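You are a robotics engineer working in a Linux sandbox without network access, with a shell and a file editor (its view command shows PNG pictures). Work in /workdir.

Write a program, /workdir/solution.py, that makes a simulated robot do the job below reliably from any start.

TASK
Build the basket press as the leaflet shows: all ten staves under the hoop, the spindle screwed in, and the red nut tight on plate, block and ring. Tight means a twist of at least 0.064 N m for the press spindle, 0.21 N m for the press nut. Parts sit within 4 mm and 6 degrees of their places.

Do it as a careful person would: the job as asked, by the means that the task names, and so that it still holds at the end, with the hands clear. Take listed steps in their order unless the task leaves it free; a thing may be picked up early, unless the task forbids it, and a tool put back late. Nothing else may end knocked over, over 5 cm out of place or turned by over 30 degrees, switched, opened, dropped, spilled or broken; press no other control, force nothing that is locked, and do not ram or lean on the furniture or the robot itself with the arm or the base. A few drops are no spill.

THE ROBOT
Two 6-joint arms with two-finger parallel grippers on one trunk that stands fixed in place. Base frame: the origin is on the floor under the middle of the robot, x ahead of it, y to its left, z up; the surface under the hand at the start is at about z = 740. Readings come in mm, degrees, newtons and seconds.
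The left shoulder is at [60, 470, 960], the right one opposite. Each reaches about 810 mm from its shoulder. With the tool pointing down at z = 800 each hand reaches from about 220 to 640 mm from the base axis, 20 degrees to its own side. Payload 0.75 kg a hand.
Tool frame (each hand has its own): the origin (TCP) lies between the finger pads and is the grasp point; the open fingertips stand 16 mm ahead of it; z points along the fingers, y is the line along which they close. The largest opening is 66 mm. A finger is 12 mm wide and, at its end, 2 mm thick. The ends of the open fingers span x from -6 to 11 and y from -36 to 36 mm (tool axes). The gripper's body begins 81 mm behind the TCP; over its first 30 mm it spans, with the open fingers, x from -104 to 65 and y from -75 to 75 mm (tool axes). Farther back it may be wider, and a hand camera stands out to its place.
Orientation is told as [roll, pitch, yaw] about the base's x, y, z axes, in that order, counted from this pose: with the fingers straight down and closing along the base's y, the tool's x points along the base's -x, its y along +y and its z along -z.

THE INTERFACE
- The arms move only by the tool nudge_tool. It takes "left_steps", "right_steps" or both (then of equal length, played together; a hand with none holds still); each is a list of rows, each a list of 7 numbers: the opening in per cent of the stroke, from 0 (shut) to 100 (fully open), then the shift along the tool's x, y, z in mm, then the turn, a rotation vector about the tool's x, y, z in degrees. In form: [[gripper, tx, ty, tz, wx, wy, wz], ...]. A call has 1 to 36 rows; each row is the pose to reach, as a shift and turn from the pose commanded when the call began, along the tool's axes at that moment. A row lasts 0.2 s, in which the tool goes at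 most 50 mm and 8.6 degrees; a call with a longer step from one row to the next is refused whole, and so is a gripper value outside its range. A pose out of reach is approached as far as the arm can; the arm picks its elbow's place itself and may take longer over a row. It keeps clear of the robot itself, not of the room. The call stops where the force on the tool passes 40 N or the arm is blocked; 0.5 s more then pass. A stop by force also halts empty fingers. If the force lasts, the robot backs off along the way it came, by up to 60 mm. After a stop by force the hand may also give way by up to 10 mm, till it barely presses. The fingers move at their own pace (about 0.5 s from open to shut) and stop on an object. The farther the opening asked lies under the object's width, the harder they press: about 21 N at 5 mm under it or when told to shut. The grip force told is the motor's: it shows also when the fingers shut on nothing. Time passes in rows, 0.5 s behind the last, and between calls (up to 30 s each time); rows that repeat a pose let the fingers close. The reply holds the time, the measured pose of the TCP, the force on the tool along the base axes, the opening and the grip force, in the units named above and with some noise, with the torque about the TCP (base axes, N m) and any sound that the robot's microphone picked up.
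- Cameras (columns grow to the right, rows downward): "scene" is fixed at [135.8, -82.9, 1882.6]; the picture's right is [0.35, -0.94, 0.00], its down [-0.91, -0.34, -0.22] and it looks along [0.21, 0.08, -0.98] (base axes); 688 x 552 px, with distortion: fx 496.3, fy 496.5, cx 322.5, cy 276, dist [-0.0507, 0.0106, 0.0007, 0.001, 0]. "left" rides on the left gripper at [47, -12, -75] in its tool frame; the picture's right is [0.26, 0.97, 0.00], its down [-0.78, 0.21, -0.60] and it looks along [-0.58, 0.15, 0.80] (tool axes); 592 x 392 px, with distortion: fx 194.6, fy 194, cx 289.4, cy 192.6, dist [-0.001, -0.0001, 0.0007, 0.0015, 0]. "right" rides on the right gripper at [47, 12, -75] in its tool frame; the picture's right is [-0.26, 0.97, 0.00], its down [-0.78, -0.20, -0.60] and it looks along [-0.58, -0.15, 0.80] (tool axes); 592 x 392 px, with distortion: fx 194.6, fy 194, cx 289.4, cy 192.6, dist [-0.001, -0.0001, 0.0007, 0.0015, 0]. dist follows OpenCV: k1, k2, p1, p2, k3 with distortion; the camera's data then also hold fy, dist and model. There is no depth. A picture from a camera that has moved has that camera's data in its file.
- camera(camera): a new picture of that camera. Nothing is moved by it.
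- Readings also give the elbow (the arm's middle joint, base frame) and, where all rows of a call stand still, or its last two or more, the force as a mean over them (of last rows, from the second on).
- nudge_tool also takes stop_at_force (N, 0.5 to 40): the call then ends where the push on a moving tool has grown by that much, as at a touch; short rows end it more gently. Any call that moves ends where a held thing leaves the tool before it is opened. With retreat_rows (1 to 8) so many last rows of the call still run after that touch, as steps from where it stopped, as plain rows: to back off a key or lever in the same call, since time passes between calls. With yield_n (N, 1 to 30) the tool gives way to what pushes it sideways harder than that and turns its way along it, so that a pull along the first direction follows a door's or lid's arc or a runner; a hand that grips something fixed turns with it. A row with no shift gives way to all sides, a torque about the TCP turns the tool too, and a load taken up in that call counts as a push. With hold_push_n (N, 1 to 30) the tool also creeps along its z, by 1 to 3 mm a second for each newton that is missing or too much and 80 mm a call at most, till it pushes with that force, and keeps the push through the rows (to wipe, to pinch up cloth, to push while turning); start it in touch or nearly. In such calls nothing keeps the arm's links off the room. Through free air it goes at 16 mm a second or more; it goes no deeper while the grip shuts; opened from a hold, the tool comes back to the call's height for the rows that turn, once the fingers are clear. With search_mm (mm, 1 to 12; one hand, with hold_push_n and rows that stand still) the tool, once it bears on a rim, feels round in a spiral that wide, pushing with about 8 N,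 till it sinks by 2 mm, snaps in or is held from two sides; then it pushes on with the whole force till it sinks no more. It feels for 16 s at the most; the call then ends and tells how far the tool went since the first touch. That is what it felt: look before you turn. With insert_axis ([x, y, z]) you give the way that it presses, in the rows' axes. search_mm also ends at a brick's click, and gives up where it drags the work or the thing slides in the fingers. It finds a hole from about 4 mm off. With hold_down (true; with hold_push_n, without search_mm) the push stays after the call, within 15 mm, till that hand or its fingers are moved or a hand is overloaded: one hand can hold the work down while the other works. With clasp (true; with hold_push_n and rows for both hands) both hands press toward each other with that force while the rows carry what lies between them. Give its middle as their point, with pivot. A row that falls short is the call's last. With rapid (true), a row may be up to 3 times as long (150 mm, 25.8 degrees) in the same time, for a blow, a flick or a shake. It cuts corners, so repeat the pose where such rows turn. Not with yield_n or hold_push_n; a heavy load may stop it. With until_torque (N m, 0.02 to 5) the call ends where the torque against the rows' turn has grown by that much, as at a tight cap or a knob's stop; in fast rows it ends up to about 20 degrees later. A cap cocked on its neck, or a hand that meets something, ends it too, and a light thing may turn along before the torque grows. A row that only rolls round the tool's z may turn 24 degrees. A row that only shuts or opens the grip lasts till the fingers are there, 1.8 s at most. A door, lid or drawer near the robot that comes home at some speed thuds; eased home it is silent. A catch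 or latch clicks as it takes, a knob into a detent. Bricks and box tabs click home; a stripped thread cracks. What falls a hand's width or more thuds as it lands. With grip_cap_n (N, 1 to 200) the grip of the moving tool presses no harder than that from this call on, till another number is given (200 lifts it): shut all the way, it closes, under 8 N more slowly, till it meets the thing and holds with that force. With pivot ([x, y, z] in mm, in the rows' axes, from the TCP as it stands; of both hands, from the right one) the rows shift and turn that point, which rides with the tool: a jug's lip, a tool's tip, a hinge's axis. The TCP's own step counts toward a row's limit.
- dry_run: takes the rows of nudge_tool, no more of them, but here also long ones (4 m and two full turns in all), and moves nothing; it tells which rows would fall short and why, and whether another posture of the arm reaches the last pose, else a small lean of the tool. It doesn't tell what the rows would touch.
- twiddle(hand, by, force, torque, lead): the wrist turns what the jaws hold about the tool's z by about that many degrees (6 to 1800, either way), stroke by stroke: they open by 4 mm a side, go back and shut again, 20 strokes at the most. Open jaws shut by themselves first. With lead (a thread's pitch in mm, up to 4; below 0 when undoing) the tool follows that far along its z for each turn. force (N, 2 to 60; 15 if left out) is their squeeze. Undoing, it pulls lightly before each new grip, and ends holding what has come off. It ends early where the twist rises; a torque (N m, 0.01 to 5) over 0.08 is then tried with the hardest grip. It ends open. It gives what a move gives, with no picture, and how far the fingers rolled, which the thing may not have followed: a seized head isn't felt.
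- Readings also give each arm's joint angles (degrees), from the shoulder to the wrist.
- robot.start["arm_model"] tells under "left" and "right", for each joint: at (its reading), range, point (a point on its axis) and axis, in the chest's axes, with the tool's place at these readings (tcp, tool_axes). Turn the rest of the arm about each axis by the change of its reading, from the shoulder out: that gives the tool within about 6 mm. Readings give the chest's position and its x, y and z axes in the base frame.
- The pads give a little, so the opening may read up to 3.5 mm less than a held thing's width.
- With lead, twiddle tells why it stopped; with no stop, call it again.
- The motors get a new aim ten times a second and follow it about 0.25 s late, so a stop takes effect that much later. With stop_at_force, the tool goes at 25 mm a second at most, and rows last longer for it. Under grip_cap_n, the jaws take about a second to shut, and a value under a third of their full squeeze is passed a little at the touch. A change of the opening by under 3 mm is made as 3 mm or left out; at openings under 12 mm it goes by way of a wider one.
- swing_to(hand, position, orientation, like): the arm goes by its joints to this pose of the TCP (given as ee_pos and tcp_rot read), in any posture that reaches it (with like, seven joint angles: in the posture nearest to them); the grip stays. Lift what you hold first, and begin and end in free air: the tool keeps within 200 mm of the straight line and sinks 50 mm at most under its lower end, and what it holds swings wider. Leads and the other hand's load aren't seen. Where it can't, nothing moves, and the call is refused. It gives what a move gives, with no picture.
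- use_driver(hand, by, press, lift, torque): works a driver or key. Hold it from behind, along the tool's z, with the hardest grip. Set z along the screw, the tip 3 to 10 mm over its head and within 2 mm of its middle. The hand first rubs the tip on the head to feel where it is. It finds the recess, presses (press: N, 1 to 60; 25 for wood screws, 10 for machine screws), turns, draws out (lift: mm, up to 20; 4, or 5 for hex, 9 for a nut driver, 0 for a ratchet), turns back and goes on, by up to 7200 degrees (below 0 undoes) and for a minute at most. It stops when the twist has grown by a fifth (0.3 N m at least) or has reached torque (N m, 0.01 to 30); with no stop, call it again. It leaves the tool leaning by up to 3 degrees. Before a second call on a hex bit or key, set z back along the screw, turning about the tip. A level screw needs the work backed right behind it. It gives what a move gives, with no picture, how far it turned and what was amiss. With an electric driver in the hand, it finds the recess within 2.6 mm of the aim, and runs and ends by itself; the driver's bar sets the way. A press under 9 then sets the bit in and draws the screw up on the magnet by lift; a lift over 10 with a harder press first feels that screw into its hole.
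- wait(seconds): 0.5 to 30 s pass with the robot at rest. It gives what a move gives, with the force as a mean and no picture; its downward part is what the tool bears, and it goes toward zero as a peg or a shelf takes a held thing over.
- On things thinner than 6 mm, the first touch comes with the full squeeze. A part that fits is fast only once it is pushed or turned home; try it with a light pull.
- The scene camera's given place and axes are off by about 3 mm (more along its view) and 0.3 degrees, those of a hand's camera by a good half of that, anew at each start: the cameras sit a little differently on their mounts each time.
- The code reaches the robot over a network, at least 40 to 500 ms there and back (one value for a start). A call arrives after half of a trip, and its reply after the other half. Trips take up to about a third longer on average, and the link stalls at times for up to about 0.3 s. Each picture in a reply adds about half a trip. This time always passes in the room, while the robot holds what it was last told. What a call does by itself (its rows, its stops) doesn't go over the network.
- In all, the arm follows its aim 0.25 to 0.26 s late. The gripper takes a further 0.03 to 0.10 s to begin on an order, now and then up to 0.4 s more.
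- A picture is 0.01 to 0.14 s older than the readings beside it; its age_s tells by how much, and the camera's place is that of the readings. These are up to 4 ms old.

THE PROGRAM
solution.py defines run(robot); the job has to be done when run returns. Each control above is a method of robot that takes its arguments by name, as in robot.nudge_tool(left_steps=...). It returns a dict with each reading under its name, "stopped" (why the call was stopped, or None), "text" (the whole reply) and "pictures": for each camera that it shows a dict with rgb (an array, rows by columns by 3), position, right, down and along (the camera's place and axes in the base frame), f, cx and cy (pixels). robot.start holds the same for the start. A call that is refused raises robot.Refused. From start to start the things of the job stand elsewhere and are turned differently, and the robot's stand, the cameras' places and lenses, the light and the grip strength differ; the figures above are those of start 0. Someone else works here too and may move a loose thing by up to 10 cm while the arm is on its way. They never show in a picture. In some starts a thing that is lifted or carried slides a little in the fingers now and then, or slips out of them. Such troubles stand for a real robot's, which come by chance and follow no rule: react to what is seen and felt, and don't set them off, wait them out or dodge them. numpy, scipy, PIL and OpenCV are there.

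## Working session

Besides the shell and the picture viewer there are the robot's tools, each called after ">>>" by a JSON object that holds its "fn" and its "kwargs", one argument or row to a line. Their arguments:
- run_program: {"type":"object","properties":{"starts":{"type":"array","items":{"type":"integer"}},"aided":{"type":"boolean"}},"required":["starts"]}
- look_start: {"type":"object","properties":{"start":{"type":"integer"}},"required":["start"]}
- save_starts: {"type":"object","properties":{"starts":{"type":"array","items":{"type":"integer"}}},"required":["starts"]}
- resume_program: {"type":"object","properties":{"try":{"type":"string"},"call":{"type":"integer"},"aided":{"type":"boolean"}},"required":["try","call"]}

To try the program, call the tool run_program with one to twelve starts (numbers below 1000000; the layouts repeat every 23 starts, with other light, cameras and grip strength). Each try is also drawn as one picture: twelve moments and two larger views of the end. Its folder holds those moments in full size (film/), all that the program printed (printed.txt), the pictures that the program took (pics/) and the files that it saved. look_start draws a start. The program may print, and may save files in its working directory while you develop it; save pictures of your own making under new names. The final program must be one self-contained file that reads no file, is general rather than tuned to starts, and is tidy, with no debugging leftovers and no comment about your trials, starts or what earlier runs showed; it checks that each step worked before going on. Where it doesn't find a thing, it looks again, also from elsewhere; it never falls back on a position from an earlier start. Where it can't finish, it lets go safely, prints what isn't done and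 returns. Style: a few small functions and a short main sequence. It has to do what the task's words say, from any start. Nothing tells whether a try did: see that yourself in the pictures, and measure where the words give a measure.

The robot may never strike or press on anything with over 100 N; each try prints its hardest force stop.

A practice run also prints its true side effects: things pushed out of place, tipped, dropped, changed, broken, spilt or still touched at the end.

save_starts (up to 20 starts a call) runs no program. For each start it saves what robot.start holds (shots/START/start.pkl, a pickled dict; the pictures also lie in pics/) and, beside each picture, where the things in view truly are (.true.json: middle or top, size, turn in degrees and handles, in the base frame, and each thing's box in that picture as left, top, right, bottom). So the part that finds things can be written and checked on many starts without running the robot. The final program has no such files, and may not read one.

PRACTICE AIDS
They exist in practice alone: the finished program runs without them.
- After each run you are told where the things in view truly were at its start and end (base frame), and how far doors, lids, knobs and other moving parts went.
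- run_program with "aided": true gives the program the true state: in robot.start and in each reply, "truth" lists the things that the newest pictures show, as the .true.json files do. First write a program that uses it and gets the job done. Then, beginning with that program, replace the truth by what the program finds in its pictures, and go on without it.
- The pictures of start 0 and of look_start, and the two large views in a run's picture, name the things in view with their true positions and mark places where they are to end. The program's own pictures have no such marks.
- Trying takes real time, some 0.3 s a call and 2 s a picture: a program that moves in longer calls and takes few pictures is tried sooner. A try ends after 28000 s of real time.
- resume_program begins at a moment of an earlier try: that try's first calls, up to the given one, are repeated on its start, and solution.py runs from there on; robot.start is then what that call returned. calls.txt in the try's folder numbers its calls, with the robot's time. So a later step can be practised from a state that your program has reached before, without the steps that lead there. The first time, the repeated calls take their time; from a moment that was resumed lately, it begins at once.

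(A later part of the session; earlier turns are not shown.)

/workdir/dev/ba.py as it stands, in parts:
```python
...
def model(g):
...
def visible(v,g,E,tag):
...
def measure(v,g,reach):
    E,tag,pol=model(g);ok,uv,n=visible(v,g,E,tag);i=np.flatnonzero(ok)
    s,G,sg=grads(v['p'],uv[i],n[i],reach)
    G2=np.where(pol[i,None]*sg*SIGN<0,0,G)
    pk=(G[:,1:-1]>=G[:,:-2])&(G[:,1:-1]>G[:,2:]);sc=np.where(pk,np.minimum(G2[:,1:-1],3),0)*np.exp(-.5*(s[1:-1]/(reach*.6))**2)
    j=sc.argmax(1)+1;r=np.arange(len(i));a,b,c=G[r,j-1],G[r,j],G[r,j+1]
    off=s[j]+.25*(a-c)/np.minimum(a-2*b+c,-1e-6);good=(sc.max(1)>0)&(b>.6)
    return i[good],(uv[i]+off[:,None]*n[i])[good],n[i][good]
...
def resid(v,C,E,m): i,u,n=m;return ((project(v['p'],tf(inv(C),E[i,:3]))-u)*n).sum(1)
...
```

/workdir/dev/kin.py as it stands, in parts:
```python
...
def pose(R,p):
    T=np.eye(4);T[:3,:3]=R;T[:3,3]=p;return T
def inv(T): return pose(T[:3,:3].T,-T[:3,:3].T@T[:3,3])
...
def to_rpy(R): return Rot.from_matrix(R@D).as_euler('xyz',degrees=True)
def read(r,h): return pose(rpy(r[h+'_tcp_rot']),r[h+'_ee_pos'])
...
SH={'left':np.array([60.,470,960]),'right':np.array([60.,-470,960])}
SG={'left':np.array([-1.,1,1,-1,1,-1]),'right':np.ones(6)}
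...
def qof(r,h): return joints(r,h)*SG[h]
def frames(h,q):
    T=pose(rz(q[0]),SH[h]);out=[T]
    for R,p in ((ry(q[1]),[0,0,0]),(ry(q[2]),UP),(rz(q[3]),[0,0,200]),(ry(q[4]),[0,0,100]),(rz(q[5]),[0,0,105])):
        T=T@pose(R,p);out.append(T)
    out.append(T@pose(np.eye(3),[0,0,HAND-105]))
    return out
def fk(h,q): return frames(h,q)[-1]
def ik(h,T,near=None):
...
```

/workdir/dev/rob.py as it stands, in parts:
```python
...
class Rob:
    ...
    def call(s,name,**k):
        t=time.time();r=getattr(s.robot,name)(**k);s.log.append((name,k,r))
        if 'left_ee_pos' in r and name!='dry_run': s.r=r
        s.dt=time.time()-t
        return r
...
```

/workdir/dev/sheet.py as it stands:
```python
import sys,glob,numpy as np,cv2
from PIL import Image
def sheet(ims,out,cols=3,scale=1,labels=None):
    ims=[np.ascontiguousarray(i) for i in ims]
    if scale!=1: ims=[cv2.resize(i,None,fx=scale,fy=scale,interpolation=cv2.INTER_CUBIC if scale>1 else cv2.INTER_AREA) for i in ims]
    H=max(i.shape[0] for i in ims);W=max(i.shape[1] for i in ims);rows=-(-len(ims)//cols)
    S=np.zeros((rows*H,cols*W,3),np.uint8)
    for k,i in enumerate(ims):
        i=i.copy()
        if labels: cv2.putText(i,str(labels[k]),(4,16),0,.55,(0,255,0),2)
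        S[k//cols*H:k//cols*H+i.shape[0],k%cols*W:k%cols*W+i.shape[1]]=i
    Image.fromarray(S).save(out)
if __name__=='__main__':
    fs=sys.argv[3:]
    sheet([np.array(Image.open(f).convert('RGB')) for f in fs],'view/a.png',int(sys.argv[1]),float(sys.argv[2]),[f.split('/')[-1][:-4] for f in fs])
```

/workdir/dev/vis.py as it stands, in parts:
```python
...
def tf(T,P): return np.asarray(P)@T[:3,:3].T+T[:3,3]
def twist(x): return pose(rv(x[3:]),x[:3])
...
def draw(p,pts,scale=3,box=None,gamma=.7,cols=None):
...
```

View /workdir/view/a.png

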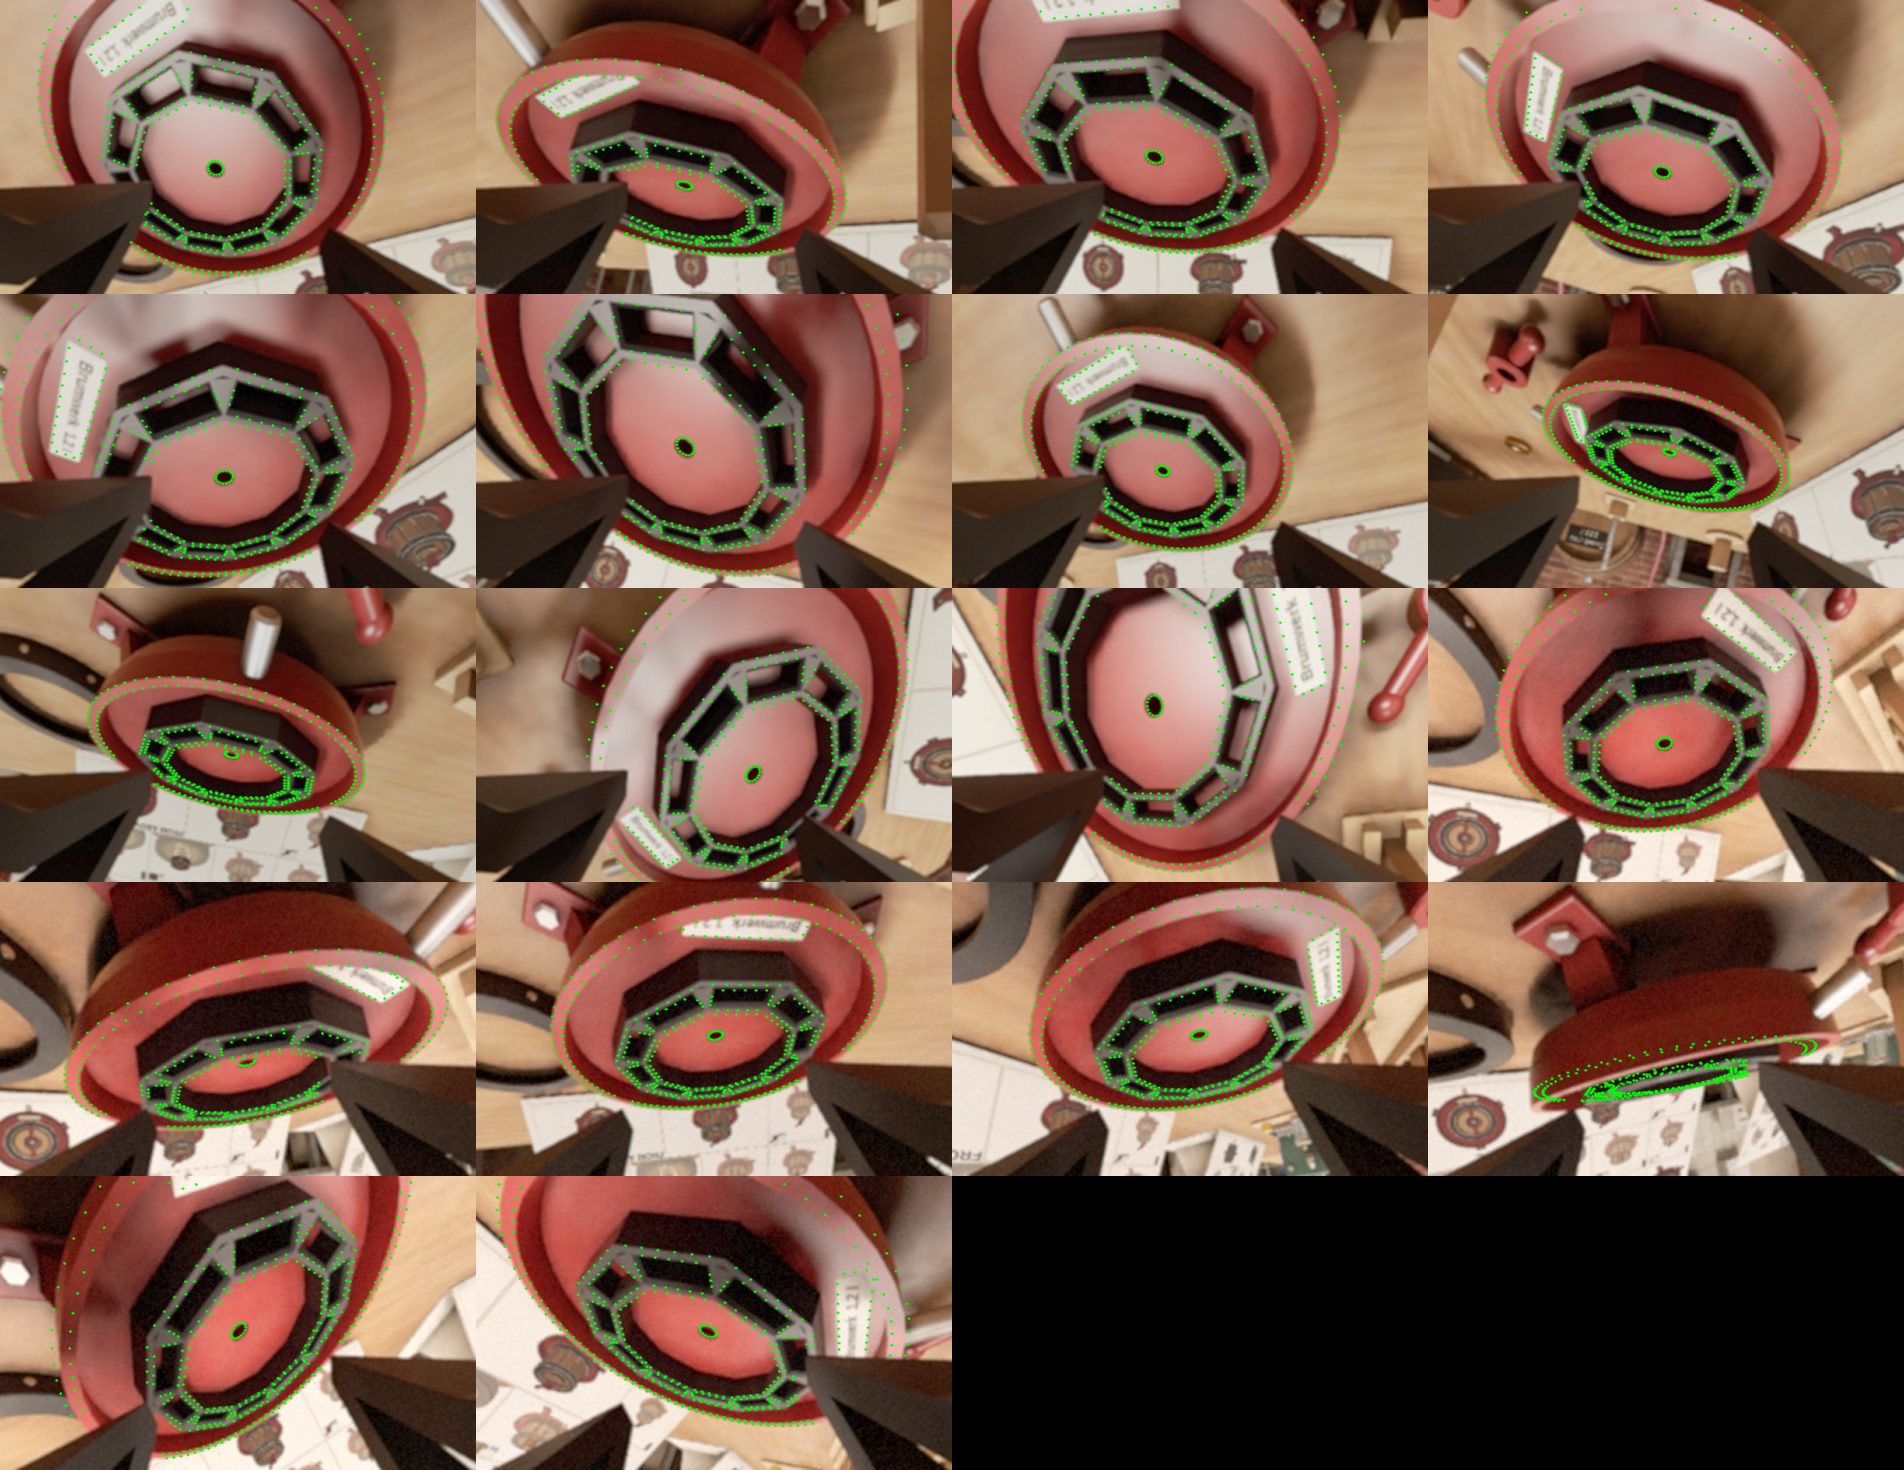

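```bash
cd /workdir; cat > dev/ba2.py <<'E'
from ba import *
V=pickle.load(open('dev/V.pkl','rb'));del V[15]
g=dict(g0);g.update(ri=87,ro=94,zr=47,ly=28,lx1=-83)
free=[n for n in names if n!='ao']
for it,reach in enumerate((5,4,3,3,2,2,1.5,1.5)):
    ms=[measure(v,g,reach) for v in V]
    def f(x):
        gg=dict(g);gg.update({n:g[n]+d for n,d in zip(free,x)});E=model(gg)[0]
        return np.concatenate([resid(v,v['C']@twist(x[len(free)+6*k:][:6]*[1,1,1,.01,.01,.01]),E,m) for k,(v,m) in enumerate(zip(V,ms))])
    z=least_squares(f,np.zeros(len(free)+6*len(V)),loss='cauchy',f_scale=.5,max_nfev=6)
    g.update({n:g[n]+d for n,d in zip(free,z.x)})
    for k,v in enumerate(V): v['C']=v['C']@twist(z.x[len(free)+6*k:][:6]*[1,1,1,.01,.01,.01])
    print({k:round(float(a),2) for k,a in g.items()},np.median(np.abs(z.fun)))
E,tag,pol=model(g);T=np.concatenate([tag[m[0]] for m in ms])
for t in range(10): print(t,(T==t).sum(),np.median(np.abs(z.fun[T==t])).round(2))
pickle.dump((V,g),open('dev/V2.pkl','wb'))
ims=[]
for k in (0,5,12,13):
    v=V[k];ok,uv,n=visible(v,g,E,tag);ims.append(draw(v['p'],[uv[ok]],3.2,(150,0,440,200)))
sheet(ims,'view/a.png',2)
E
python3 dev/ba2.py
```

```text
{'ao': 63.0, 'ai': 44.05, 'a1': 47.23, 'a2': 59.36, 'w': 14.2, 'zf': 33.41, 'rh': 4.55, 'zr': 48.44, 'ri': 88.84, 'ro': 94.04, 'lx0': -67.85, 'lx1': -79.64, 'ly': 26.45} 0.4759968056983175
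{'ao': 63.0, 'ai': 43.99, 'a1': 47.22, 'a2': 59.32, 'w': 14.18, 'zf': 33.48, 'rh': 4.63, 'zr': 48.62, 'ri': 88.66, 'ro': 94.08, 'lx0': -67.82, 'lx1': -80.35, 'ly': 26.25} 0.35832558645381335
{'ao': 63.0, 'ai': 43.98, 'a1': 47.22, 'a2': 59.33, 'w': 14.18, 'zf': 33.47, 'rh': 4.65, 'zr': 48.63, 'ri': 88.66, 'ro': 94.08, 'lx0': -67.83, 'lx1': -80.37, 'ly': 26.25} 0.35532889241622573
{'ao': 63.0, 'ai': 43.98, 'a1': 47.22, 'a2': 59.33, 'w': 14.18, 'zf': 33.48, 'rh': 4.65, 'zr': 48.63, 'ri': 88.67, 'ro': 94.08, 'lx0': -67.83, 'lx1': -80.37, 'ly': 26.25} 0.35823224607181214
{'ao': 63.0, 'ai': 43.95, 'a1': 47.22, 'a2': 59.33, 'w': 14.18, 'zf': 33.44, 'rh': 4.66, 'zr': 48.61, 'ri': 88.65, 'ro': 94.07, 'lx0': -67.82, 'lx1': -80.36, 'ly': 26.25} 0.33812438938954154
{'ao': 63.0, 'ai': 43.95, 'a1': 47.23, 'a2': 59.33, 'w': 14.18, 'zf': 33.45, 'rh': 4.66, 'zr': 48.6, 'ri': 88.65, 'ro': 94.06, 'lx0': -67.82, 'lx1': -80.37, 'ly': 26.25} 0.33799501847315233
{'ao': 63.0, 'ai': 43.91, 'a1': 47.23, 'a2': 59.33, 'w': 14.17, 'zf': 33.42, 'rh': 4.67, 'zr': 48.58, 'ri': 88.63, 'ro': 94.05, 'lx0': -67.81, 'lx1': -80.36, 'ly': 26.24} 0.3219056094884757
{'ao': 63.0, 'ai': 43.91, 'a1': 47.23, 'a2': 59.34, 'w': 14.18, 'zf': 33.42, 'rh': 4.68, 'zr': 48.58, 'ri': 88.63, 'ro': 94.05, 'lx0': -67.81, 'lx1': -80.37, 'ly': 26.23} 0.3215633813973452
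0 845 0.54
1 704 0.61
2 430 0.23
3 608 0.34
4 431 0.24
5 732 0.44
6 265 0.23
7 1112 0.16
8 971 0.31
9 277 0.19
```

View /workdir/view/a.png

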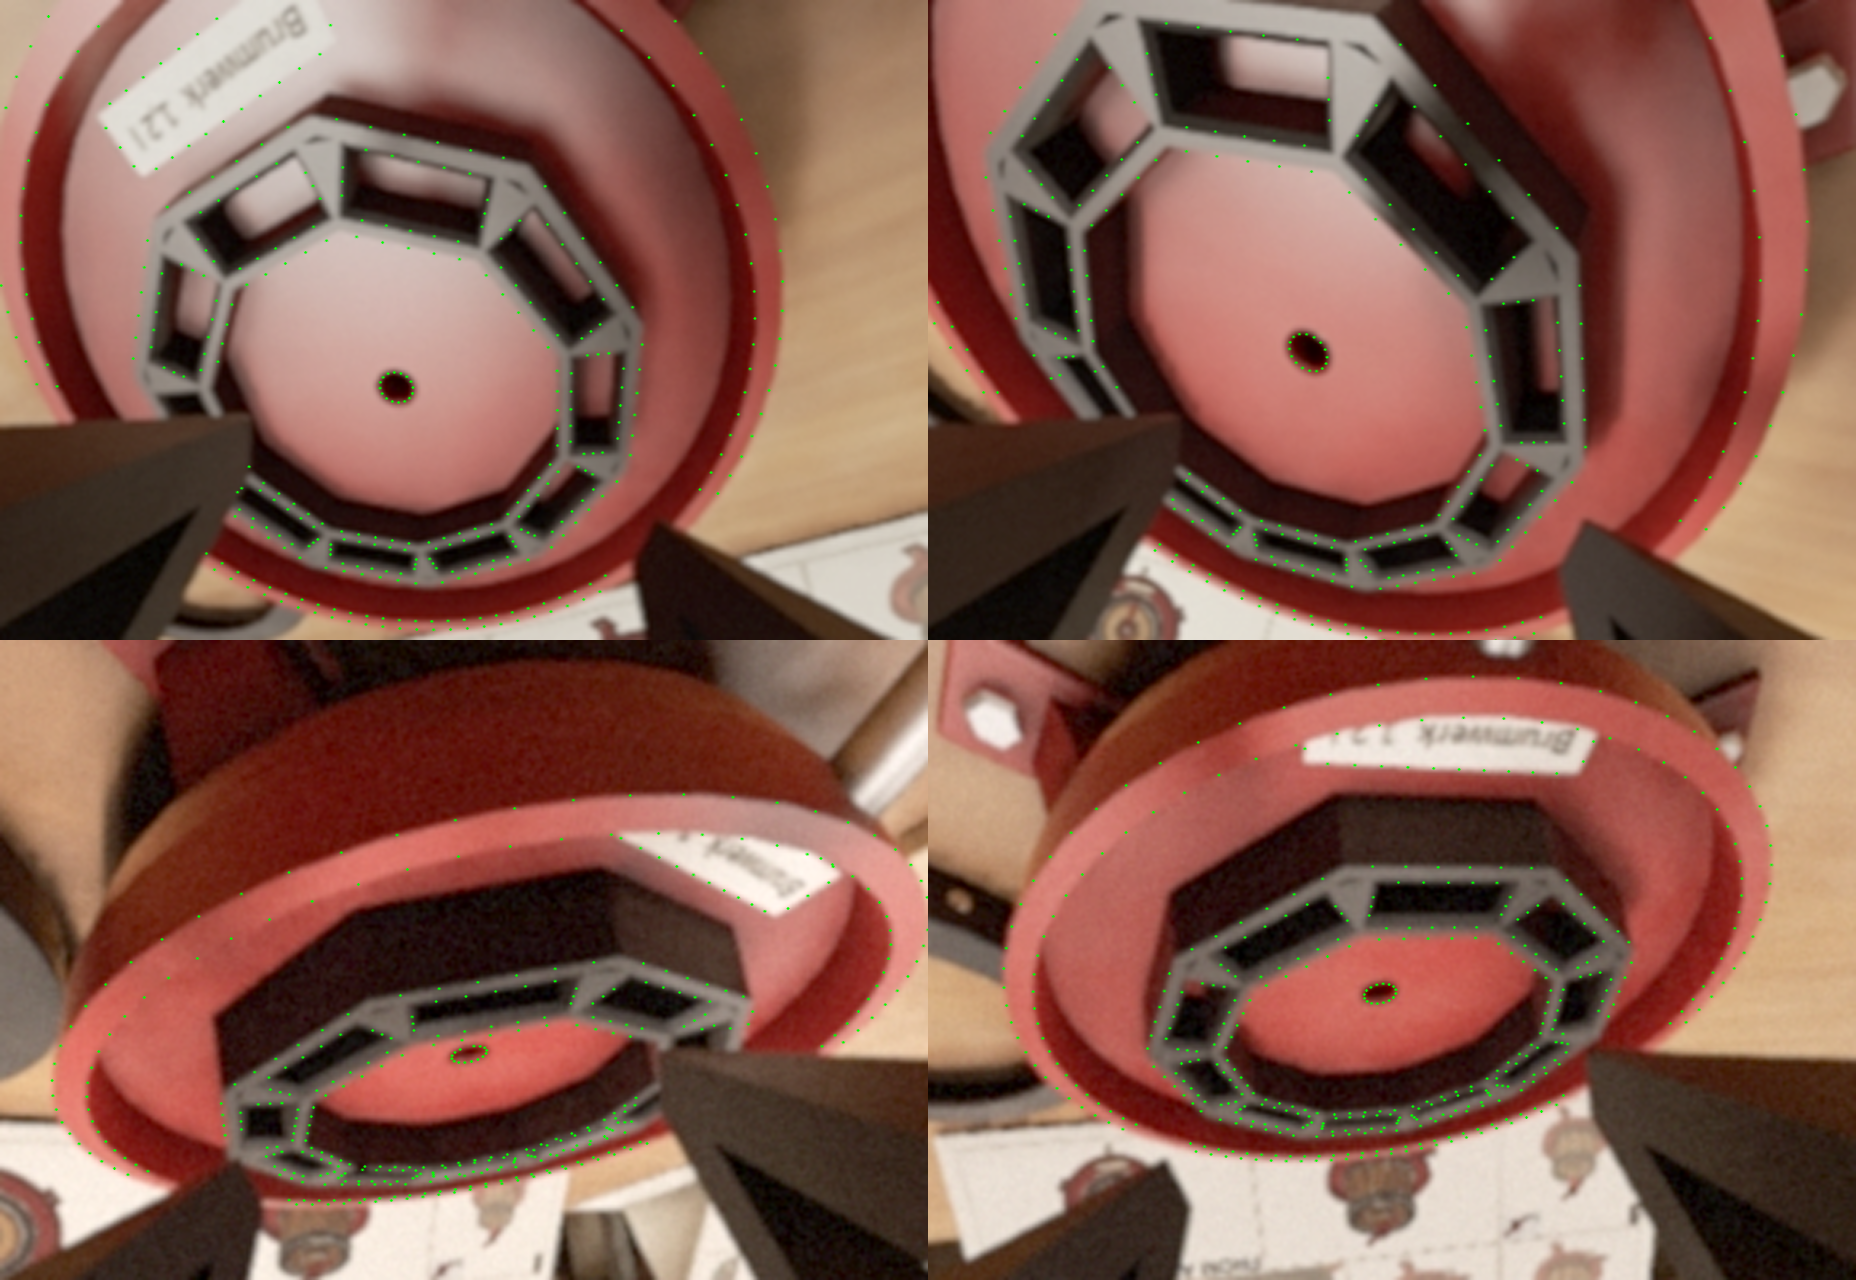

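```bash
cd /workdir; cat > dev/ba3.py <<'E'
from ba import *
V,g=pickle.load(open('dev/V2.pkl','rb'))
for v in V:
    h=v['c'];v['T']=read(v['r'],h);v['q']=ik(h,v['T'],qof(v['r'],h));v['M']=inv(v['T'])@v['K']
def err(A,B): X=inv(A)@B;return np.r_[X[:3,3],Rot.from_matrix(X[:3,:3]).as_rotvec(degrees=True)]
def truecam(v,x):
    C=v['C'].copy();C[:3,3]=(C[:3,3]-[0,0,50])*x[4]
    return pose(rz(x[3]),x[:3])@C
def f(x,show=False):
    out=[]
    for v in V:
        a=x[5:17] if v['c']=='left' else x[17:29]
        e=err(fk(v['c'],v['q']+np.radians(a[:6]))@twist(a[6:]*[1,1,1,.01745,.01745,.01745])@v['M'],truecam(v,x))
        if show: print(v['c'],np.degrees(v['q']).round(),e)
        out.append(e/[1,1,1,.3,.3,.3])
    pr=np.r_[[3]*6,[1.5]*3,[.2]*3]
    return np.r_[np.concatenate(out),x[5:17]/pr,x[17:29]/pr]
x0=np.r_[550,45,800,0,1.06,np.zeros(24)]
z=least_squares(f,x0);print(z.x[:3],np.degrees(z.x[3]),z.x[4]);print(z.x[5:17]);print(z.x[17:]);f(z.x,True)
print()
for v in V:
    Tt=truecam(v,z.x)@inv(v['M']);print(v['c'],np.degrees(v['q']).round(),Tt[:3,3]-v['T'][:3,3],Rot.from_matrix(Tt[:3,:3]@v['T'][:3,:3].T).as_rotvec(degrees=True),np.degrees(ik(v['c'],Tt,v['q'])-v['q']))
E
cd dev; cd ..; PYTHONPATH=dev python3 dev/ba3.py
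```

```text
Traceback (most recent call last):
  File "/workdir/dev/ba3.py", line 1, in <module>
    from ba import *
  File "/workdir/dev/ba.py", line 2, in <module>
    from vis import *
  File "/workdir/dev/vis.py", line 1, in <module>
    import numpy as np,cv2,pickle
ModuleNotFoundError: No module named 'cv2'
```

```bash
cd /workdir; echo $PYTHONPATH; python3 dev/ba3.py
```

```text
[540.    38.22 800.23] 0.4021206755841099 1.0750188480524827
[ 0.26  0.   -0.15 -0.25  2.23  0.25 -0.78 -0.64 -1.4   0.14 -0.11  0.  ]
[ 0.28  0.13 -0.4   0.64  0.69 -1.7  -1.35 -1.04  1.16 -0.09 -0.19 -0.01]
left [-41.  44.  57.   1.  61.  -2.] [ 0.14  0.24 -0.22 -0.04 -0.01  0.01]
left [-41.  29. 101.   8.   8.  -9.] [-0.63 -0.03 -0.43  0.02 -0.32 -0.18]
left [-48.  35.  81.  26.  36. -45.] [ 0.14  0.74  0.19  0.22 -0.03 -0.  ]
left [-31.  38.  77. -32.  43.  58.] [0.12 0.05 0.23 0.04 0.01 0.02]
left [-42.  39.  75.   2.  37.  26.] [ 0.24  0.46  0.23 -0.   -0.09 -0.01]
left [-41.  39.  74.   1.  38. -31.] [ 0.17  0.21  0.32  0.12 -0.03 -0.03]
left [-41.  27.  86.   1.  39.  -2.] [-0.12  0.75 -0.04  0.16 -0.02  0.11]
left [-16.  41.  77. -56.  61. 102.] [-0.76 -1.62 -0.74 -0.2   0.1  -0.01]
left [ -64.   36.   88. -119.  -52.   78.] [-0.09 -0.13 -0.29 -0.34 -0.04 -0.07]
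left [-42.  35.  81.   1.  37.  87.] [ 0.33 -0.19  0.27 -0.26 -0.01 -0.12]
left [-41.  35.  81.   1.  37. -91.] [0.11 0.1  0.11 0.05 0.1  0.07]
right [47. 38. 71. -2. 37.  3.] [-0.22  0.4   0.26  0.1  -0.03  0.01]
right [ 47.  38.  90. -20.   5.  21.] [ 0.02 -0.3  -0.27 -0.19  0.13  0.02]
right [ 58.  40.  77. -47.  36.  70.] [-0.73  0.28  0.31 -0.04  0.1   0.04]
right [  35.   40.   79. -133.  -33.  112.] [ 0.61 -0.25  0.14 -0.2  -0.09 -0.01]
right [47. 39. 82. -5. 15. 46.] [-0.31 -0.03 -0.02 -0.12 -0.01 -0.  ]
right [ 47.  39.  81.  -6.  16. -33.] [0.34 0.15 0.43 0.05 0.11 0.12]

left [-41.  44.  57.   1.  61.  -2.] [-3.86  5.34  0.54] [1.06 1.64 0.03] [ 0.25 -0.12 -0.27 -0.39  2.32  0.32]
left [-41.  29. 101.   8.   8.  -9.] [-3.01  4.7  -2.37] [1.11 1.52 0.09] [ 0.24 -0.31  0.08 -2.99  2.07  2.99]
left [-48.  35.  81.  26.  36. -45.] [-0.53  7.35 -0.29] [1.51 1.19 0.91] [ 0.31 -0.13 -0.36 -0.82  2.42  0.86]
left [-31.  38.  77. -32.  43.  58.] [-5.62  2.02  0.56] [ 0.25  1.8  -1.  ] [ 0.27 -0.13 -0.2  -0.34  2.46  0.27]
left [-42.  39.  75.   2.  37.  26.] [-3.51  5.01 -0.99] [1.17 1.73 0.06] [ 0.24 -0.12 -0.28 -0.64  2.46  0.59]
left [-41.  39.  74.   1.  38. -31.] [-2.83  5.41 -1.15] [1.08 1.67 0.07] [ 0.33 -0.09 -0.26 -0.58  2.32  0.57]
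left [-41.  27.  86.   1.  39.  -2.] [-3.53  4.85 -0.5 ] [1.28 1.73 0.01] [ 0.23 -0.07 -0.48 -0.43  2.69  0.47]
left [-16.  41.  77. -56.  61. 102.] [-6.98  1.78  3.21] [-1.02  1.2  -1.4 ] [ 0.42 -0.33  0.54 -0.67  2.22  0.75]
left [ -64.   36.   88. -119.  -52.   78.] [-0.09 -7.27  0.91] [-1.58  0.18 -1.48] [ 0.05 -0.16 -0.02  0.3   2.08 -0.26]
left [-42.  35.  81.   1.  37.  87.] [-4.38  5.44 -1.48] [1.12 1.97 0.1 ] [ 0.29 -0.17 -0.12 -0.89  2.49  0.68]
left [-41.  35.  81.   1.  37. -91.] [-2.96  6.36 -1.18] [1.27 1.61 0.17] [ 0.34 -0.17 -0.11 -0.27  2.32  0.34]
right [47. 38. 71. -2. 37.  3.] [-1.05  3.25 -0.24] [-0.43  0.07  1.51] [ 0.09  0.51 -1.02  0.98  0.85 -2.11]
right [ 47.  38.  90. -20.   5.  21.] [ 0.09  2.49 -0.21] [-0.6  -0.59  1.03] [ 0.12  0.31 -0.56  1.97  0.2  -3.2 ]
right [ 58.  40.  77. -47.  36.  70.] [0.26 0.33 0.05] [-0.91 -0.19  0.93] [-0.02  0.1  -0.27  0.38  0.17 -1.71]
right [  35.   40.   79. -133.  -33.  112.] [2.77 5.7  2.8 ] [ 0.64 -1.64  0.7 ] [ 0.31  0.41 -0.78  1.13  0.79 -2.02]
right [47. 39. 82. -5. 15. 46.] [-0.53  1.74 -1.07] [-0.67 -0.43  1.04] [ 0.12  0.29 -0.42  0.4   0.29 -1.59]
right [ 47.  39.  81.  -6.  16. -33.] [-1.48  4.54 -0.3 ] [-0.63  0.03  1.34] [ 0.23  0.52 -1.17  1.96  1.07 -2.98]
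```

```bash
cd /workdir; cat > solution.py <<'E'
import sys;sys.path.insert(0,'/workdir/dev')
from rob import *
def run(robot):
    b=Rob(robot);rng=np.random.default_rng(1);data=[]
    def go(qs):
        k={}
        for h in SH:
            rows=[]
            for q in qs[h]:
                d=inv(b.cmd[h])@fk(h,q);rows.append([100,*d[:3,3].tolist(),*Rot.from_matrix(d[:3,:3]).as_rotvec(degrees=True).tolist()])
            k[h+'_steps']=rows;b.cmd[h]=fk(h,qs[h][-1])
        r=b.call('nudge_tool',**k)
        for h in SH: data.append((h,qs[h][-1],qs[h][-1]-qs[h][0],qof(r,h),read(r,h),r[h+'_contact_force'],r[h+'_wrist_torque']))
    for i in range(14):
        Q={}
        for h,s in (('left',1),('right',-1)):
            while True:
                q=np.radians([-s*rng.uniform(-10,20),rng.uniform(-15,60),rng.uniform(25,115),rng.uniform(-100,100),rng.choice([-1,1,1,1])*rng.uniform(15,90),rng.uniform(-90,90)])
                T=fk(h,q);W=T[:3,3]-200*T[:3,2]
                if 1000<T[2,3]<1150 and W[2]>980 and T[0,3]<640 and T[0,3]>300 and T[2,2]<0 and s*T[1,3]>230: break
            like=np.insert(np.degrees(q*SG[h]),2,0)
            try: b.call('swing_to',hand=h,position=T[:3,3].tolist(),orientation=to_rpy(T[:3,:3]).tolist(),like=like.tolist());b.cmd[h]=T;Q[h]=q
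            except robot.Refused as e: print(e)
        if len(Q)<2: continue
        s=np.radians(rng.choice([-1,1],6)*[2,3.5,3,4,3,4])
        go({h:[Q[h]+s*t for t in (.25,.5,.75,1,.8,.6,.4,.2,.1,0)] for h in SH})
        go({h:[Q[h]-s*t for t in (.25,.5,.75,1,.8,.6,.4,.2,.1,0)] for h in SH})
    pickle.dump(data,open('data.pkl','wb'))
E
```

```text
(no output)
```

>>> {"fn": "run_program", "kwargs": {
  "starts": [0,1,2]
}}

```text
start 0: the program ran to its end; ended at 157 s after 56 calls; force stops 0; side effects: none; picture: runs/007_start0/film.png
truly, at the start (base frame, mm): oak stave middle [404.0, 340.0, 800.0], turned -91.0 degrees; oak stave middle [404.0, 298.0, 800.0], turned -91.0 degrees; oak stave middle [403.0, 256.0, 800.0], turned -91.0 degrees; oak stave middle [403.0, 214.0, 800.0], turned -91.0 degrees; oak stave middle [402.0, 172.0, 800.0], turned -91.0 degrees; oak stave middle [484.0, 340.0, 800.0], turned -91.0 degrees; oak stave middle [484.0, 298.0, 800.0], turned -91.0 degrees; oak stave middle [483.0, 256.0, 800.0], turned -91.0 degrees; oak stave middle [483.0, 214.0, 800.0], turned -91.0 degrees; oak stave middle [482.0, 172.0, 800.0], turned -91.0 degrees; basket hoop middle [598.0, -126.0, 749.0], turned -75.0 degrees; press plate middle [739.0, -366.0, 784.0], turned -80.0 degrees; pressure block middle [306.0, -347.0, 751.0], turned -99.0 degrees; thrust ring middle [333.0, -151.0, 745.0], turned -152.0 degrees; press spindle middle [482.0, -315.0, 819.0], turned -93.0 degrees; press nut middle [407.0, 50.0, 753.0], turned 139.0 degrees
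truly, at the end (base frame, mm): oak stave middle [404.0, 340.0, 800.0], turned -91.0 degrees; oak stave middle [404.0, 298.0, 800.0], turned -91.0 degrees; oak stave middle [403.0, 256.0, 800.0], turned -91.0 degrees; oak stave middle [403.0, 214.0, 800.0], turned -91.0 degrees; oak stave middle [402.0, 172.0, 800.0], turned -91.0 degrees; oak stave middle [484.0, 340.0, 800.0], turned -91.0 degrees; oak stave middle [484.0, 298.0, 800.0], turned -91.0 degrees; oak stave middle [483.0, 256.0, 800.0], turned -91.0 degrees; oak stave middle [483.0, 214.0, 800.0], turned -91.0 degrees; oak stave middle [482.0, 172.0, 800.0], turned -91.0 degrees; basket hoop middle [598.0, -126.0, 749.0], turned -75.0 degrees; press plate middle [739.0, -366.0, 784.0], turned -80.0 degrees; pressure block middle [306.0, -347.0, 751.0], turned -99.0 degrees; thrust ring middle [333.0, -151.0, 745.0], turned -152.0 degrees; press spindle middle [482.0, -315.0, 819.0], turned -93.0 degrees; press nut middle [407.0, 50.0, 753.0], turned 139.0 degrees

start 1: the program ran to its end; ended at 153 s after 56 calls; force stops 0; side effects: none; picture: runs/007_start1/film.png
truly, at the start (base frame, mm): oak stave middle [462.0, 387.0, 800.0], turned -60.0 degrees; oak stave middle [483.0, 350.0, 800.0], turned -60.0 degrees; oak stave middle [503.0, 314.0, 800.0], turned -60.0 degrees; oak stave middle [524.0, 277.0, 800.0], turned -60.0 degrees; oak stave middle [545.0, 241.0, 800.0], turned -60.0 degrees; oak stave middle [532.0, 426.0, 800.0], turned -60.0 degrees; oak stave middle [552.0, 390.0, 800.0], turned -60.0 degrees; oak stave middle [573.0, 353.0, 800.0], turned -60.0 degrees; oak stave middle [594.0, 316.0, 800.0], turned -60.0 degrees; oak stave middle [614.0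, 280.0, 800.0], turned -60.0 degrees; basket hoop middle [346.0, 71.0, 749.0], turned 171.0 degrees; press plate middle [565.0, -136.0, 784.0], turned 108.0 degrees; pressure block middle [615.0, -381.0, 751.0], turned -93.0 degrees; thrust ring middle [394.0, -144.0, 745.0], turned -20.0 degrees; press spindle middle [474.0, -316.0, 819.0], turned -107.0 degrees; press nut middle [361.0, 287.0, 753.0], turned 163.0 degrees
truly, at the end (base frame, mm): oak stave middle [462.0, 387.0, 800.0], turned -60.0 degrees; oak stave middle [483.0, 350.0, 800.0], turned -60.0 degrees; oak stave middle [503.0, 314.0, 800.0], turned -60.0 degrees; oak stave middle [524.0, 277.0, 800.0], turned -60.0 degrees; oak stave middle [545.0, 241.0, 800.0], turned -60.0 degrees; oak stave middle [532.0, 426.0, 800.0], turned -60.0 degrees; oak stave middle [552.0, 390.0, 800.0], turned -60.0 degrees; oak stave middle [573.0, 353.0, 800.0], turned -60.0 degrees; oak stave middle [594.0, 316.0, 800.0], turned -60.0 degrees; oak stave middle [614.0, 280.0, 800.0], turned -60.0 degrees; basket hoop middle [346.0, 71.0, 749.0], turned 171.0 degrees; press plate middle [565.0, -136.0, 784.0], turned 108.0 degrees; pressure block middle [615.0, -381.0, 751.0], turned -93.0 degrees; thrust ring middle [394.0, -144.0, 745.0], turned -20.0 degrees; press spindle middle [474.0, -316.0, 819.0], turned -107.0 degrees; press nut middle [361.0, 287.0, 753.0], turned 163.0 degrees

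start 2: the program ran to its end; ended at 149 s after 56 calls; force stops 0; side effects: none; picture: runs/007_start2/film.png
truly, at the start (base frame, mm): oak stave middle [505.0, 367.0, 800.0], turned -89.0 degrees; oak stave middle [506.0, 325.0, 800.0], turned -89.0 degrees; oak stave middle [506.0, 283.0, 800.0], turned -89.0 degrees; oak stave middle [507.0, 241.0, 800.0], turned -89.0 degrees; oak stave middle [507.0, 199.0, 800.0], turned -89.0 degrees; oak stave middle [585.0, 368.0, 800.0], turned -89.0 degrees; oak stave middle [586.0, 326.0, 800.0], turned -89.0 degrees; oak stave middle [586.0, 284.0, 800.0], turned -89.0 degrees; oak stave middle [587.0, 242.0, 800.0], turned -89.0 degrees; oak stave middle [587.0, 200.0, 800.0], turned -89.0 degrees; basket hoop middle [454.0, -169.0, 749.0], turned 21.0 degrees; press plate middle [629.0, -130.0, 784.0], turned -97.0 degrees; pressure block middle [697.0, -254.0, 751.0], turned 116.0 degrees; thrust ring middle [368.0, -310.0, 745.0], turned -49.0 degrees; press spindle middle [580.0, -358.0, 819.0], turned -120.0 degrees; press nut middle [361.0, 90.0, 753.0], turned 173.0 degrees
truly, at the end (base frame, mm): oak stave middle [505.0, 367.0, 800.0], turned -89.0 degrees; oak stave middle [506.0, 325.0, 800.0], turned -89.0 degrees; oak stave middle [506.0, 283.0, 800.0], turned -89.0 degrees; oak stave middle [507.0, 241.0, 800.0], turned -89.0 degrees; oak stave middle [507.0, 199.0, 800.0], turned -89.0 degrees; oak stave middle [585.0, 368.0, 800.0], turned -89.0 degrees; oak stave middle [586.0, 326.0, 800.0], turned -89.0 degrees; oak stave middle [586.0, 284.0, 800.0], turned -89.0 degrees; oak stave middle [587.0, 242.0, 800.0], turned -89.0 degrees; oak stave middle [587.0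, 200.0, 800.0], turned -89.0 degrees; basket hoop middle [454.0, -169.0, 749.0], turned 21.0 degrees; press plate middle [629.0, -130.0, 784.0], turned -97.0 degrees; pressure block middle [697.0, -254.0, 751.0], turned 116.0 degrees; thrust ring middle [368.0, -310.0, 745.0], turned -49.0 degrees; press spindle middle [580.0, -358.0, 819.0], turned -120.0 degrees; press nut middle [361.0, 90.0, 753.0], turned 173.0 degrees
```

```bash
cd /workdir; cat > dev/t4.py <<'E'
from vis import *
np.set_printoptions(suppress=True,precision=2,linewidth=220)
AX=[2,1,1,2,1,2]
def lever(h,q):
    "gravity torque per joint for unit masses at elbow, wrist, hand and off-axis hand"
    fr=frames(h,q);pts=[fr[2][:3,3],fr[4][:3,3],fr[5][:3,3],tf(fr[5],[-100,0,0])]
    first=[2,4,5,6];G=np.zeros((6,4))
    for j in range(6):
        for k,p in enumerate(pts):
            if j<first[k]: G[j,k]=np.cross(p-fr[j][:3,3],[0,0,-1])@fr[j][:3,AX[j]]/1000
    G[:,3]-=G[:,2]
    return G
for s in range(3):
  D=pickle.load(open(f'runs/007_start{s}/data.pkl','rb'))
  for h in SH:
    d=[x for x in D if x[0]==h];mid=[];band=[];G=[];Q=[]
    for a,b in zip(d[::2],d[1::2]):
        e=[]
        for x in (a,b):
            q=ik(h,x[4],x[3]);q[3:]=x[3][3:];q[0]=q[0];e.append(np.degrees(q-x[1]))
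        mid.append((e[0]+e[1])/2);band.append((e[1]-e[0])/2*np.sign(a[2]));G.append(lever(h,a[1]));Q.append(np.degrees(a[1]))
    mid,band,G=map(np.array,(mid,band,G))
    if s==0 and h=='left':
        for i in range(len(mid)): print(Q[i].round(),mid[i],band[i],(G[i]@[1,1.2,1,0])[1:5])
    print(s,h,'band',np.median(band,0),band.std(0))
    for j in range(1,6):
        cols=[k for k in range(4) if np.abs(G[:,j,k]).max()>1e-6];A=np.c_[G[:,j,cols]]
        c=np.linalg.lstsq(A,mid[:,j],rcond=None)[0];g=np.abs(A@c);cb=np.polyfit(g,band[:,j],1)
        print('  ',j,cols,c,'res',np.std(A@c-mid[:,j]).round(3),'band',cb,np.std(np.polyval(cb,g)-band[:,j]).round(3))
E
python3 dev/t4.py
```

```text
[  8.   4.  94.  40.  25. -22.] [-0.08  0.91  0.67  0.37  0.25 -0.32] [ 0.14  0.75  0.43  0.05  0.2  -0.1 ] [ 1.01  0.74 -0.03  0.07]
[ 10.  -3.  90. -21.  87. -42.] [0.08 0.87 0.32 0.06 0.13 0.07] [0.13 0.59 0.42 0.25 0.25 0.3 ] [0.81 0.67 0.04 0.01]
[-8. 33. 64. 77. 78. 78.] [-0.06  1.13  0.76 -0.14  0.02 -0.1 ] [ 0.13  1.04 -0.07  0.45  0.   -0.1 ] [ 1.36  0.67 -0.1  -0.01]
[  9. -12. 103. -33.  39.  53.] [0.05 0.79 0.44 0.15 0.24 0.2 ] [0.35 0.58 0.49 0.8  0.35 0.7 ] [0.73 0.74 0.04 0.07]
[  4.   5. 105.  86.  27. -11.] [ 0.03  0.94  0.39 -0.66  0.05  0.76] [ 0.09  0.75  0.38 -0.    0.4   0.1 ] [ 0.98  0.71 -0.04 -0.01]
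[  1. -12. 110.  51.  43.  68.] [ 0.02  0.62  0.48 -0.18  0.07  0.2 ] [ 0.18  0.57  0.48  0.35  0.15 -0.1 ] [ 0.71  0.72 -0.06  0.04]
[  5.  -3. 107.  85.  32.  -6.] [ 0.03  0.83  0.68 -0.   -0.1  -0.14] [ 0.1   0.82  0.04  0.45  0.15 -0.35] [ 0.87  0.73 -0.05 -0.01]
[ -4.  27.  76. -94. -73.  40.] [-0.02  1.14  0.75 -0.29  0.09 -0.21] [0.11 0.79 0.47 0.05 0.1  0.15] [ 1.27  0.67 -0.1   0.02]
[ -1.  -5. 103. -33.  54.  89.] [-0.01  0.69  0.63  0.43  0.01 -0.08] [ 0.21  0.52  0.44  0.15  0.2  -0.05] [0.81 0.7  0.05 0.04]
[  3.   3. 104.  40.  78.   5.] [-0.01  0.85  0.45 -0.2   0.02  0.13] [ 0.17  0.71  0.32  0.25  0.15 -0.  ] [ 0.86  0.63 -0.06 -0.01]
[  2.   3. 113. -36. -24.  75.] [-0.12  0.73  0.71 -0.53  0.09  0.66] [0.04 0.57 0.41 0.3  0.45 0.1 ] [ 0.93  0.7  -0.02  0.09]
[  6.  23.  94.  78. -56.  82.] [0.03 1.23 0.41 0.15 0.1  0.49] [0.17 0.85 0.41 0.3  0.25 0.05] [1.2  0.64 0.08 0.05]
[-19.   3.  88.  21.  66. -55.] [-0.12  0.9   0.63 -0.1   0.02  0.01] [0.16 0.57 0.5  0.25 0.35 0.1 ] [ 0.94  0.7  -0.03  0.04]
[ -2.   1. 110. -83.  41.  -6.] [-0.09  0.73  0.63  0.33 -0.1  -0.17] [0.09 0.71 0.37 0.2  0.3  0.05] [ 0.9   0.68  0.06 -0.02]
0 left band [0.13 0.71 0.42 0.25 0.22 0.05] [0.07 0.14 0.16 0.2  0.12 0.23]
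   1 [0, 1, 2, 3] [ 0.15  2.19  0.15 -0.17] res 0.077 band [0.7  0.08] 0.087
   2 [1, 2, 3] [ 1.19  0.74 -1.03] res 0.132 band [0.53 0.06] 0.161
   3 [2, 3] [ 3.16 -0.49] res 0.247 band [-0.15  0.3 ] 0.197
   4 [2, 3] [1.98 0.79] res 0.066 band [0.89 0.17] 0.108
   5 [3] [3.28] res 0.267 band [-0.96  0.23] 0.212
0 right band [0.19 0.72 0.29 0.25 0.2  0.15] [0.05 0.09 0.13 0.19 0.13 0.23]
   1 [0, 1, 2, 3] [ 0.16  2.68 -0.15 -1.76] res 0.042 band [0.46 0.29] 0.063
   2 [1, 2, 3] [-2.7   3.4   3.25] res 0.058 band [0.28 0.15] 0.13
   3 [2, 3] [4.58 2.18] res 0.139 band [-0.45  0.31] 0.177
   4 [2, 3] [2.27 0.06] res 0.104 band [0.18 0.18] 0.126
   5 [3] [0.39] res 0.181 band [1.87 0.08] 0.228
1 left band [0.15 0.75 0.4  0.2  0.22 0.23] [0.07 0.13 0.19 0.11 0.11 0.14]
   1 [0, 1, 2, 3] [1.24 1.79 0.27 1.07] res 0.105 band [0.13 0.62] 0.131
   2 [1, 2, 3] [ 0.17  1.42 -1.14] res 0.152 band [ 1.33 -0.22] 0.168
   3 [2, 3] [4.57 1.15] res 0.211 band [0.08 0.16] 0.111
   4 [2, 3] [2.53 1.35] res 0.118 band [-0.63  0.29] 0.104
   5 [3] [1.83] res 0.23 band [-0.32  0.23] 0.138
1 right band [0.15 0.72 0.45 0.2  0.17 0.2 ] [0.08 0.11 0.16 0.11 0.15 0.14]
   1 [0, 1, 2, 3] [0.8  1.62 0.51 0.39] res 0.086 band [0.48 0.24] 0.09
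   2 [1, 2, 3] [1.37 0.2  0.17] res 0.133 band [-3.63  2.13] 0.146
   3 [2, 3] [4.8  1.07] res 0.173 band [0.21 0.09] 0.104
   4 [2, 3] [1.72 0.12] res 0.108 band [-1.16  0.24] 0.142
   5 [3] [1.7] res 0.19 band [-0.2   0.19] 0.138
2 left band [0.17 0.69 0.44 0.25 0.27 0.18] [0.09 0.14 0.12 0.25 0.12 0.27]
   1 [0, 1, 2, 3] [ 2.08 -0.58  2.11  1.19] res 0.045 band [0.6  0.14] 0.092
   2 [1, 2, 3] [1.1  0.55 0.02] res 0.086 band [0.2  0.32] 0.121
   3 [2, 3] [4.15 0.1 ] res 0.162 band [-1.19  0.54] 0.222
   4 [2, 3] [ 2.06 -0.01] res 0.096 band [1.53 0.15] 0.092
   5 [3] [1.63] res 0.193 band [0.48 0.2 ] 0.271
2 right band [0.13 0.73 0.34 0.18 0.2  0.25] [0.07 0.09 0.19 0.17 0.12 0.18]
   1 [0, 1, 2, 3] [ 1.03  2.25 -0.07 -0.44] res 0.061 band [0.36 0.37] 0.072
   2 [1, 2, 3] [-1.04  2.29  0.53] res 0.096 band [0.13 0.3 ] 0.193
   3 [2, 3] [4.41 0.72] res 0.068 band [ 1.1  -0.08] 0.14
   4 [2, 3] [2.79 0.15] res 0.087 band [-0.61  0.25] 0.119
   5 [3] [1.82] res 0.098 band [-0.29  0.22] 0.181
```

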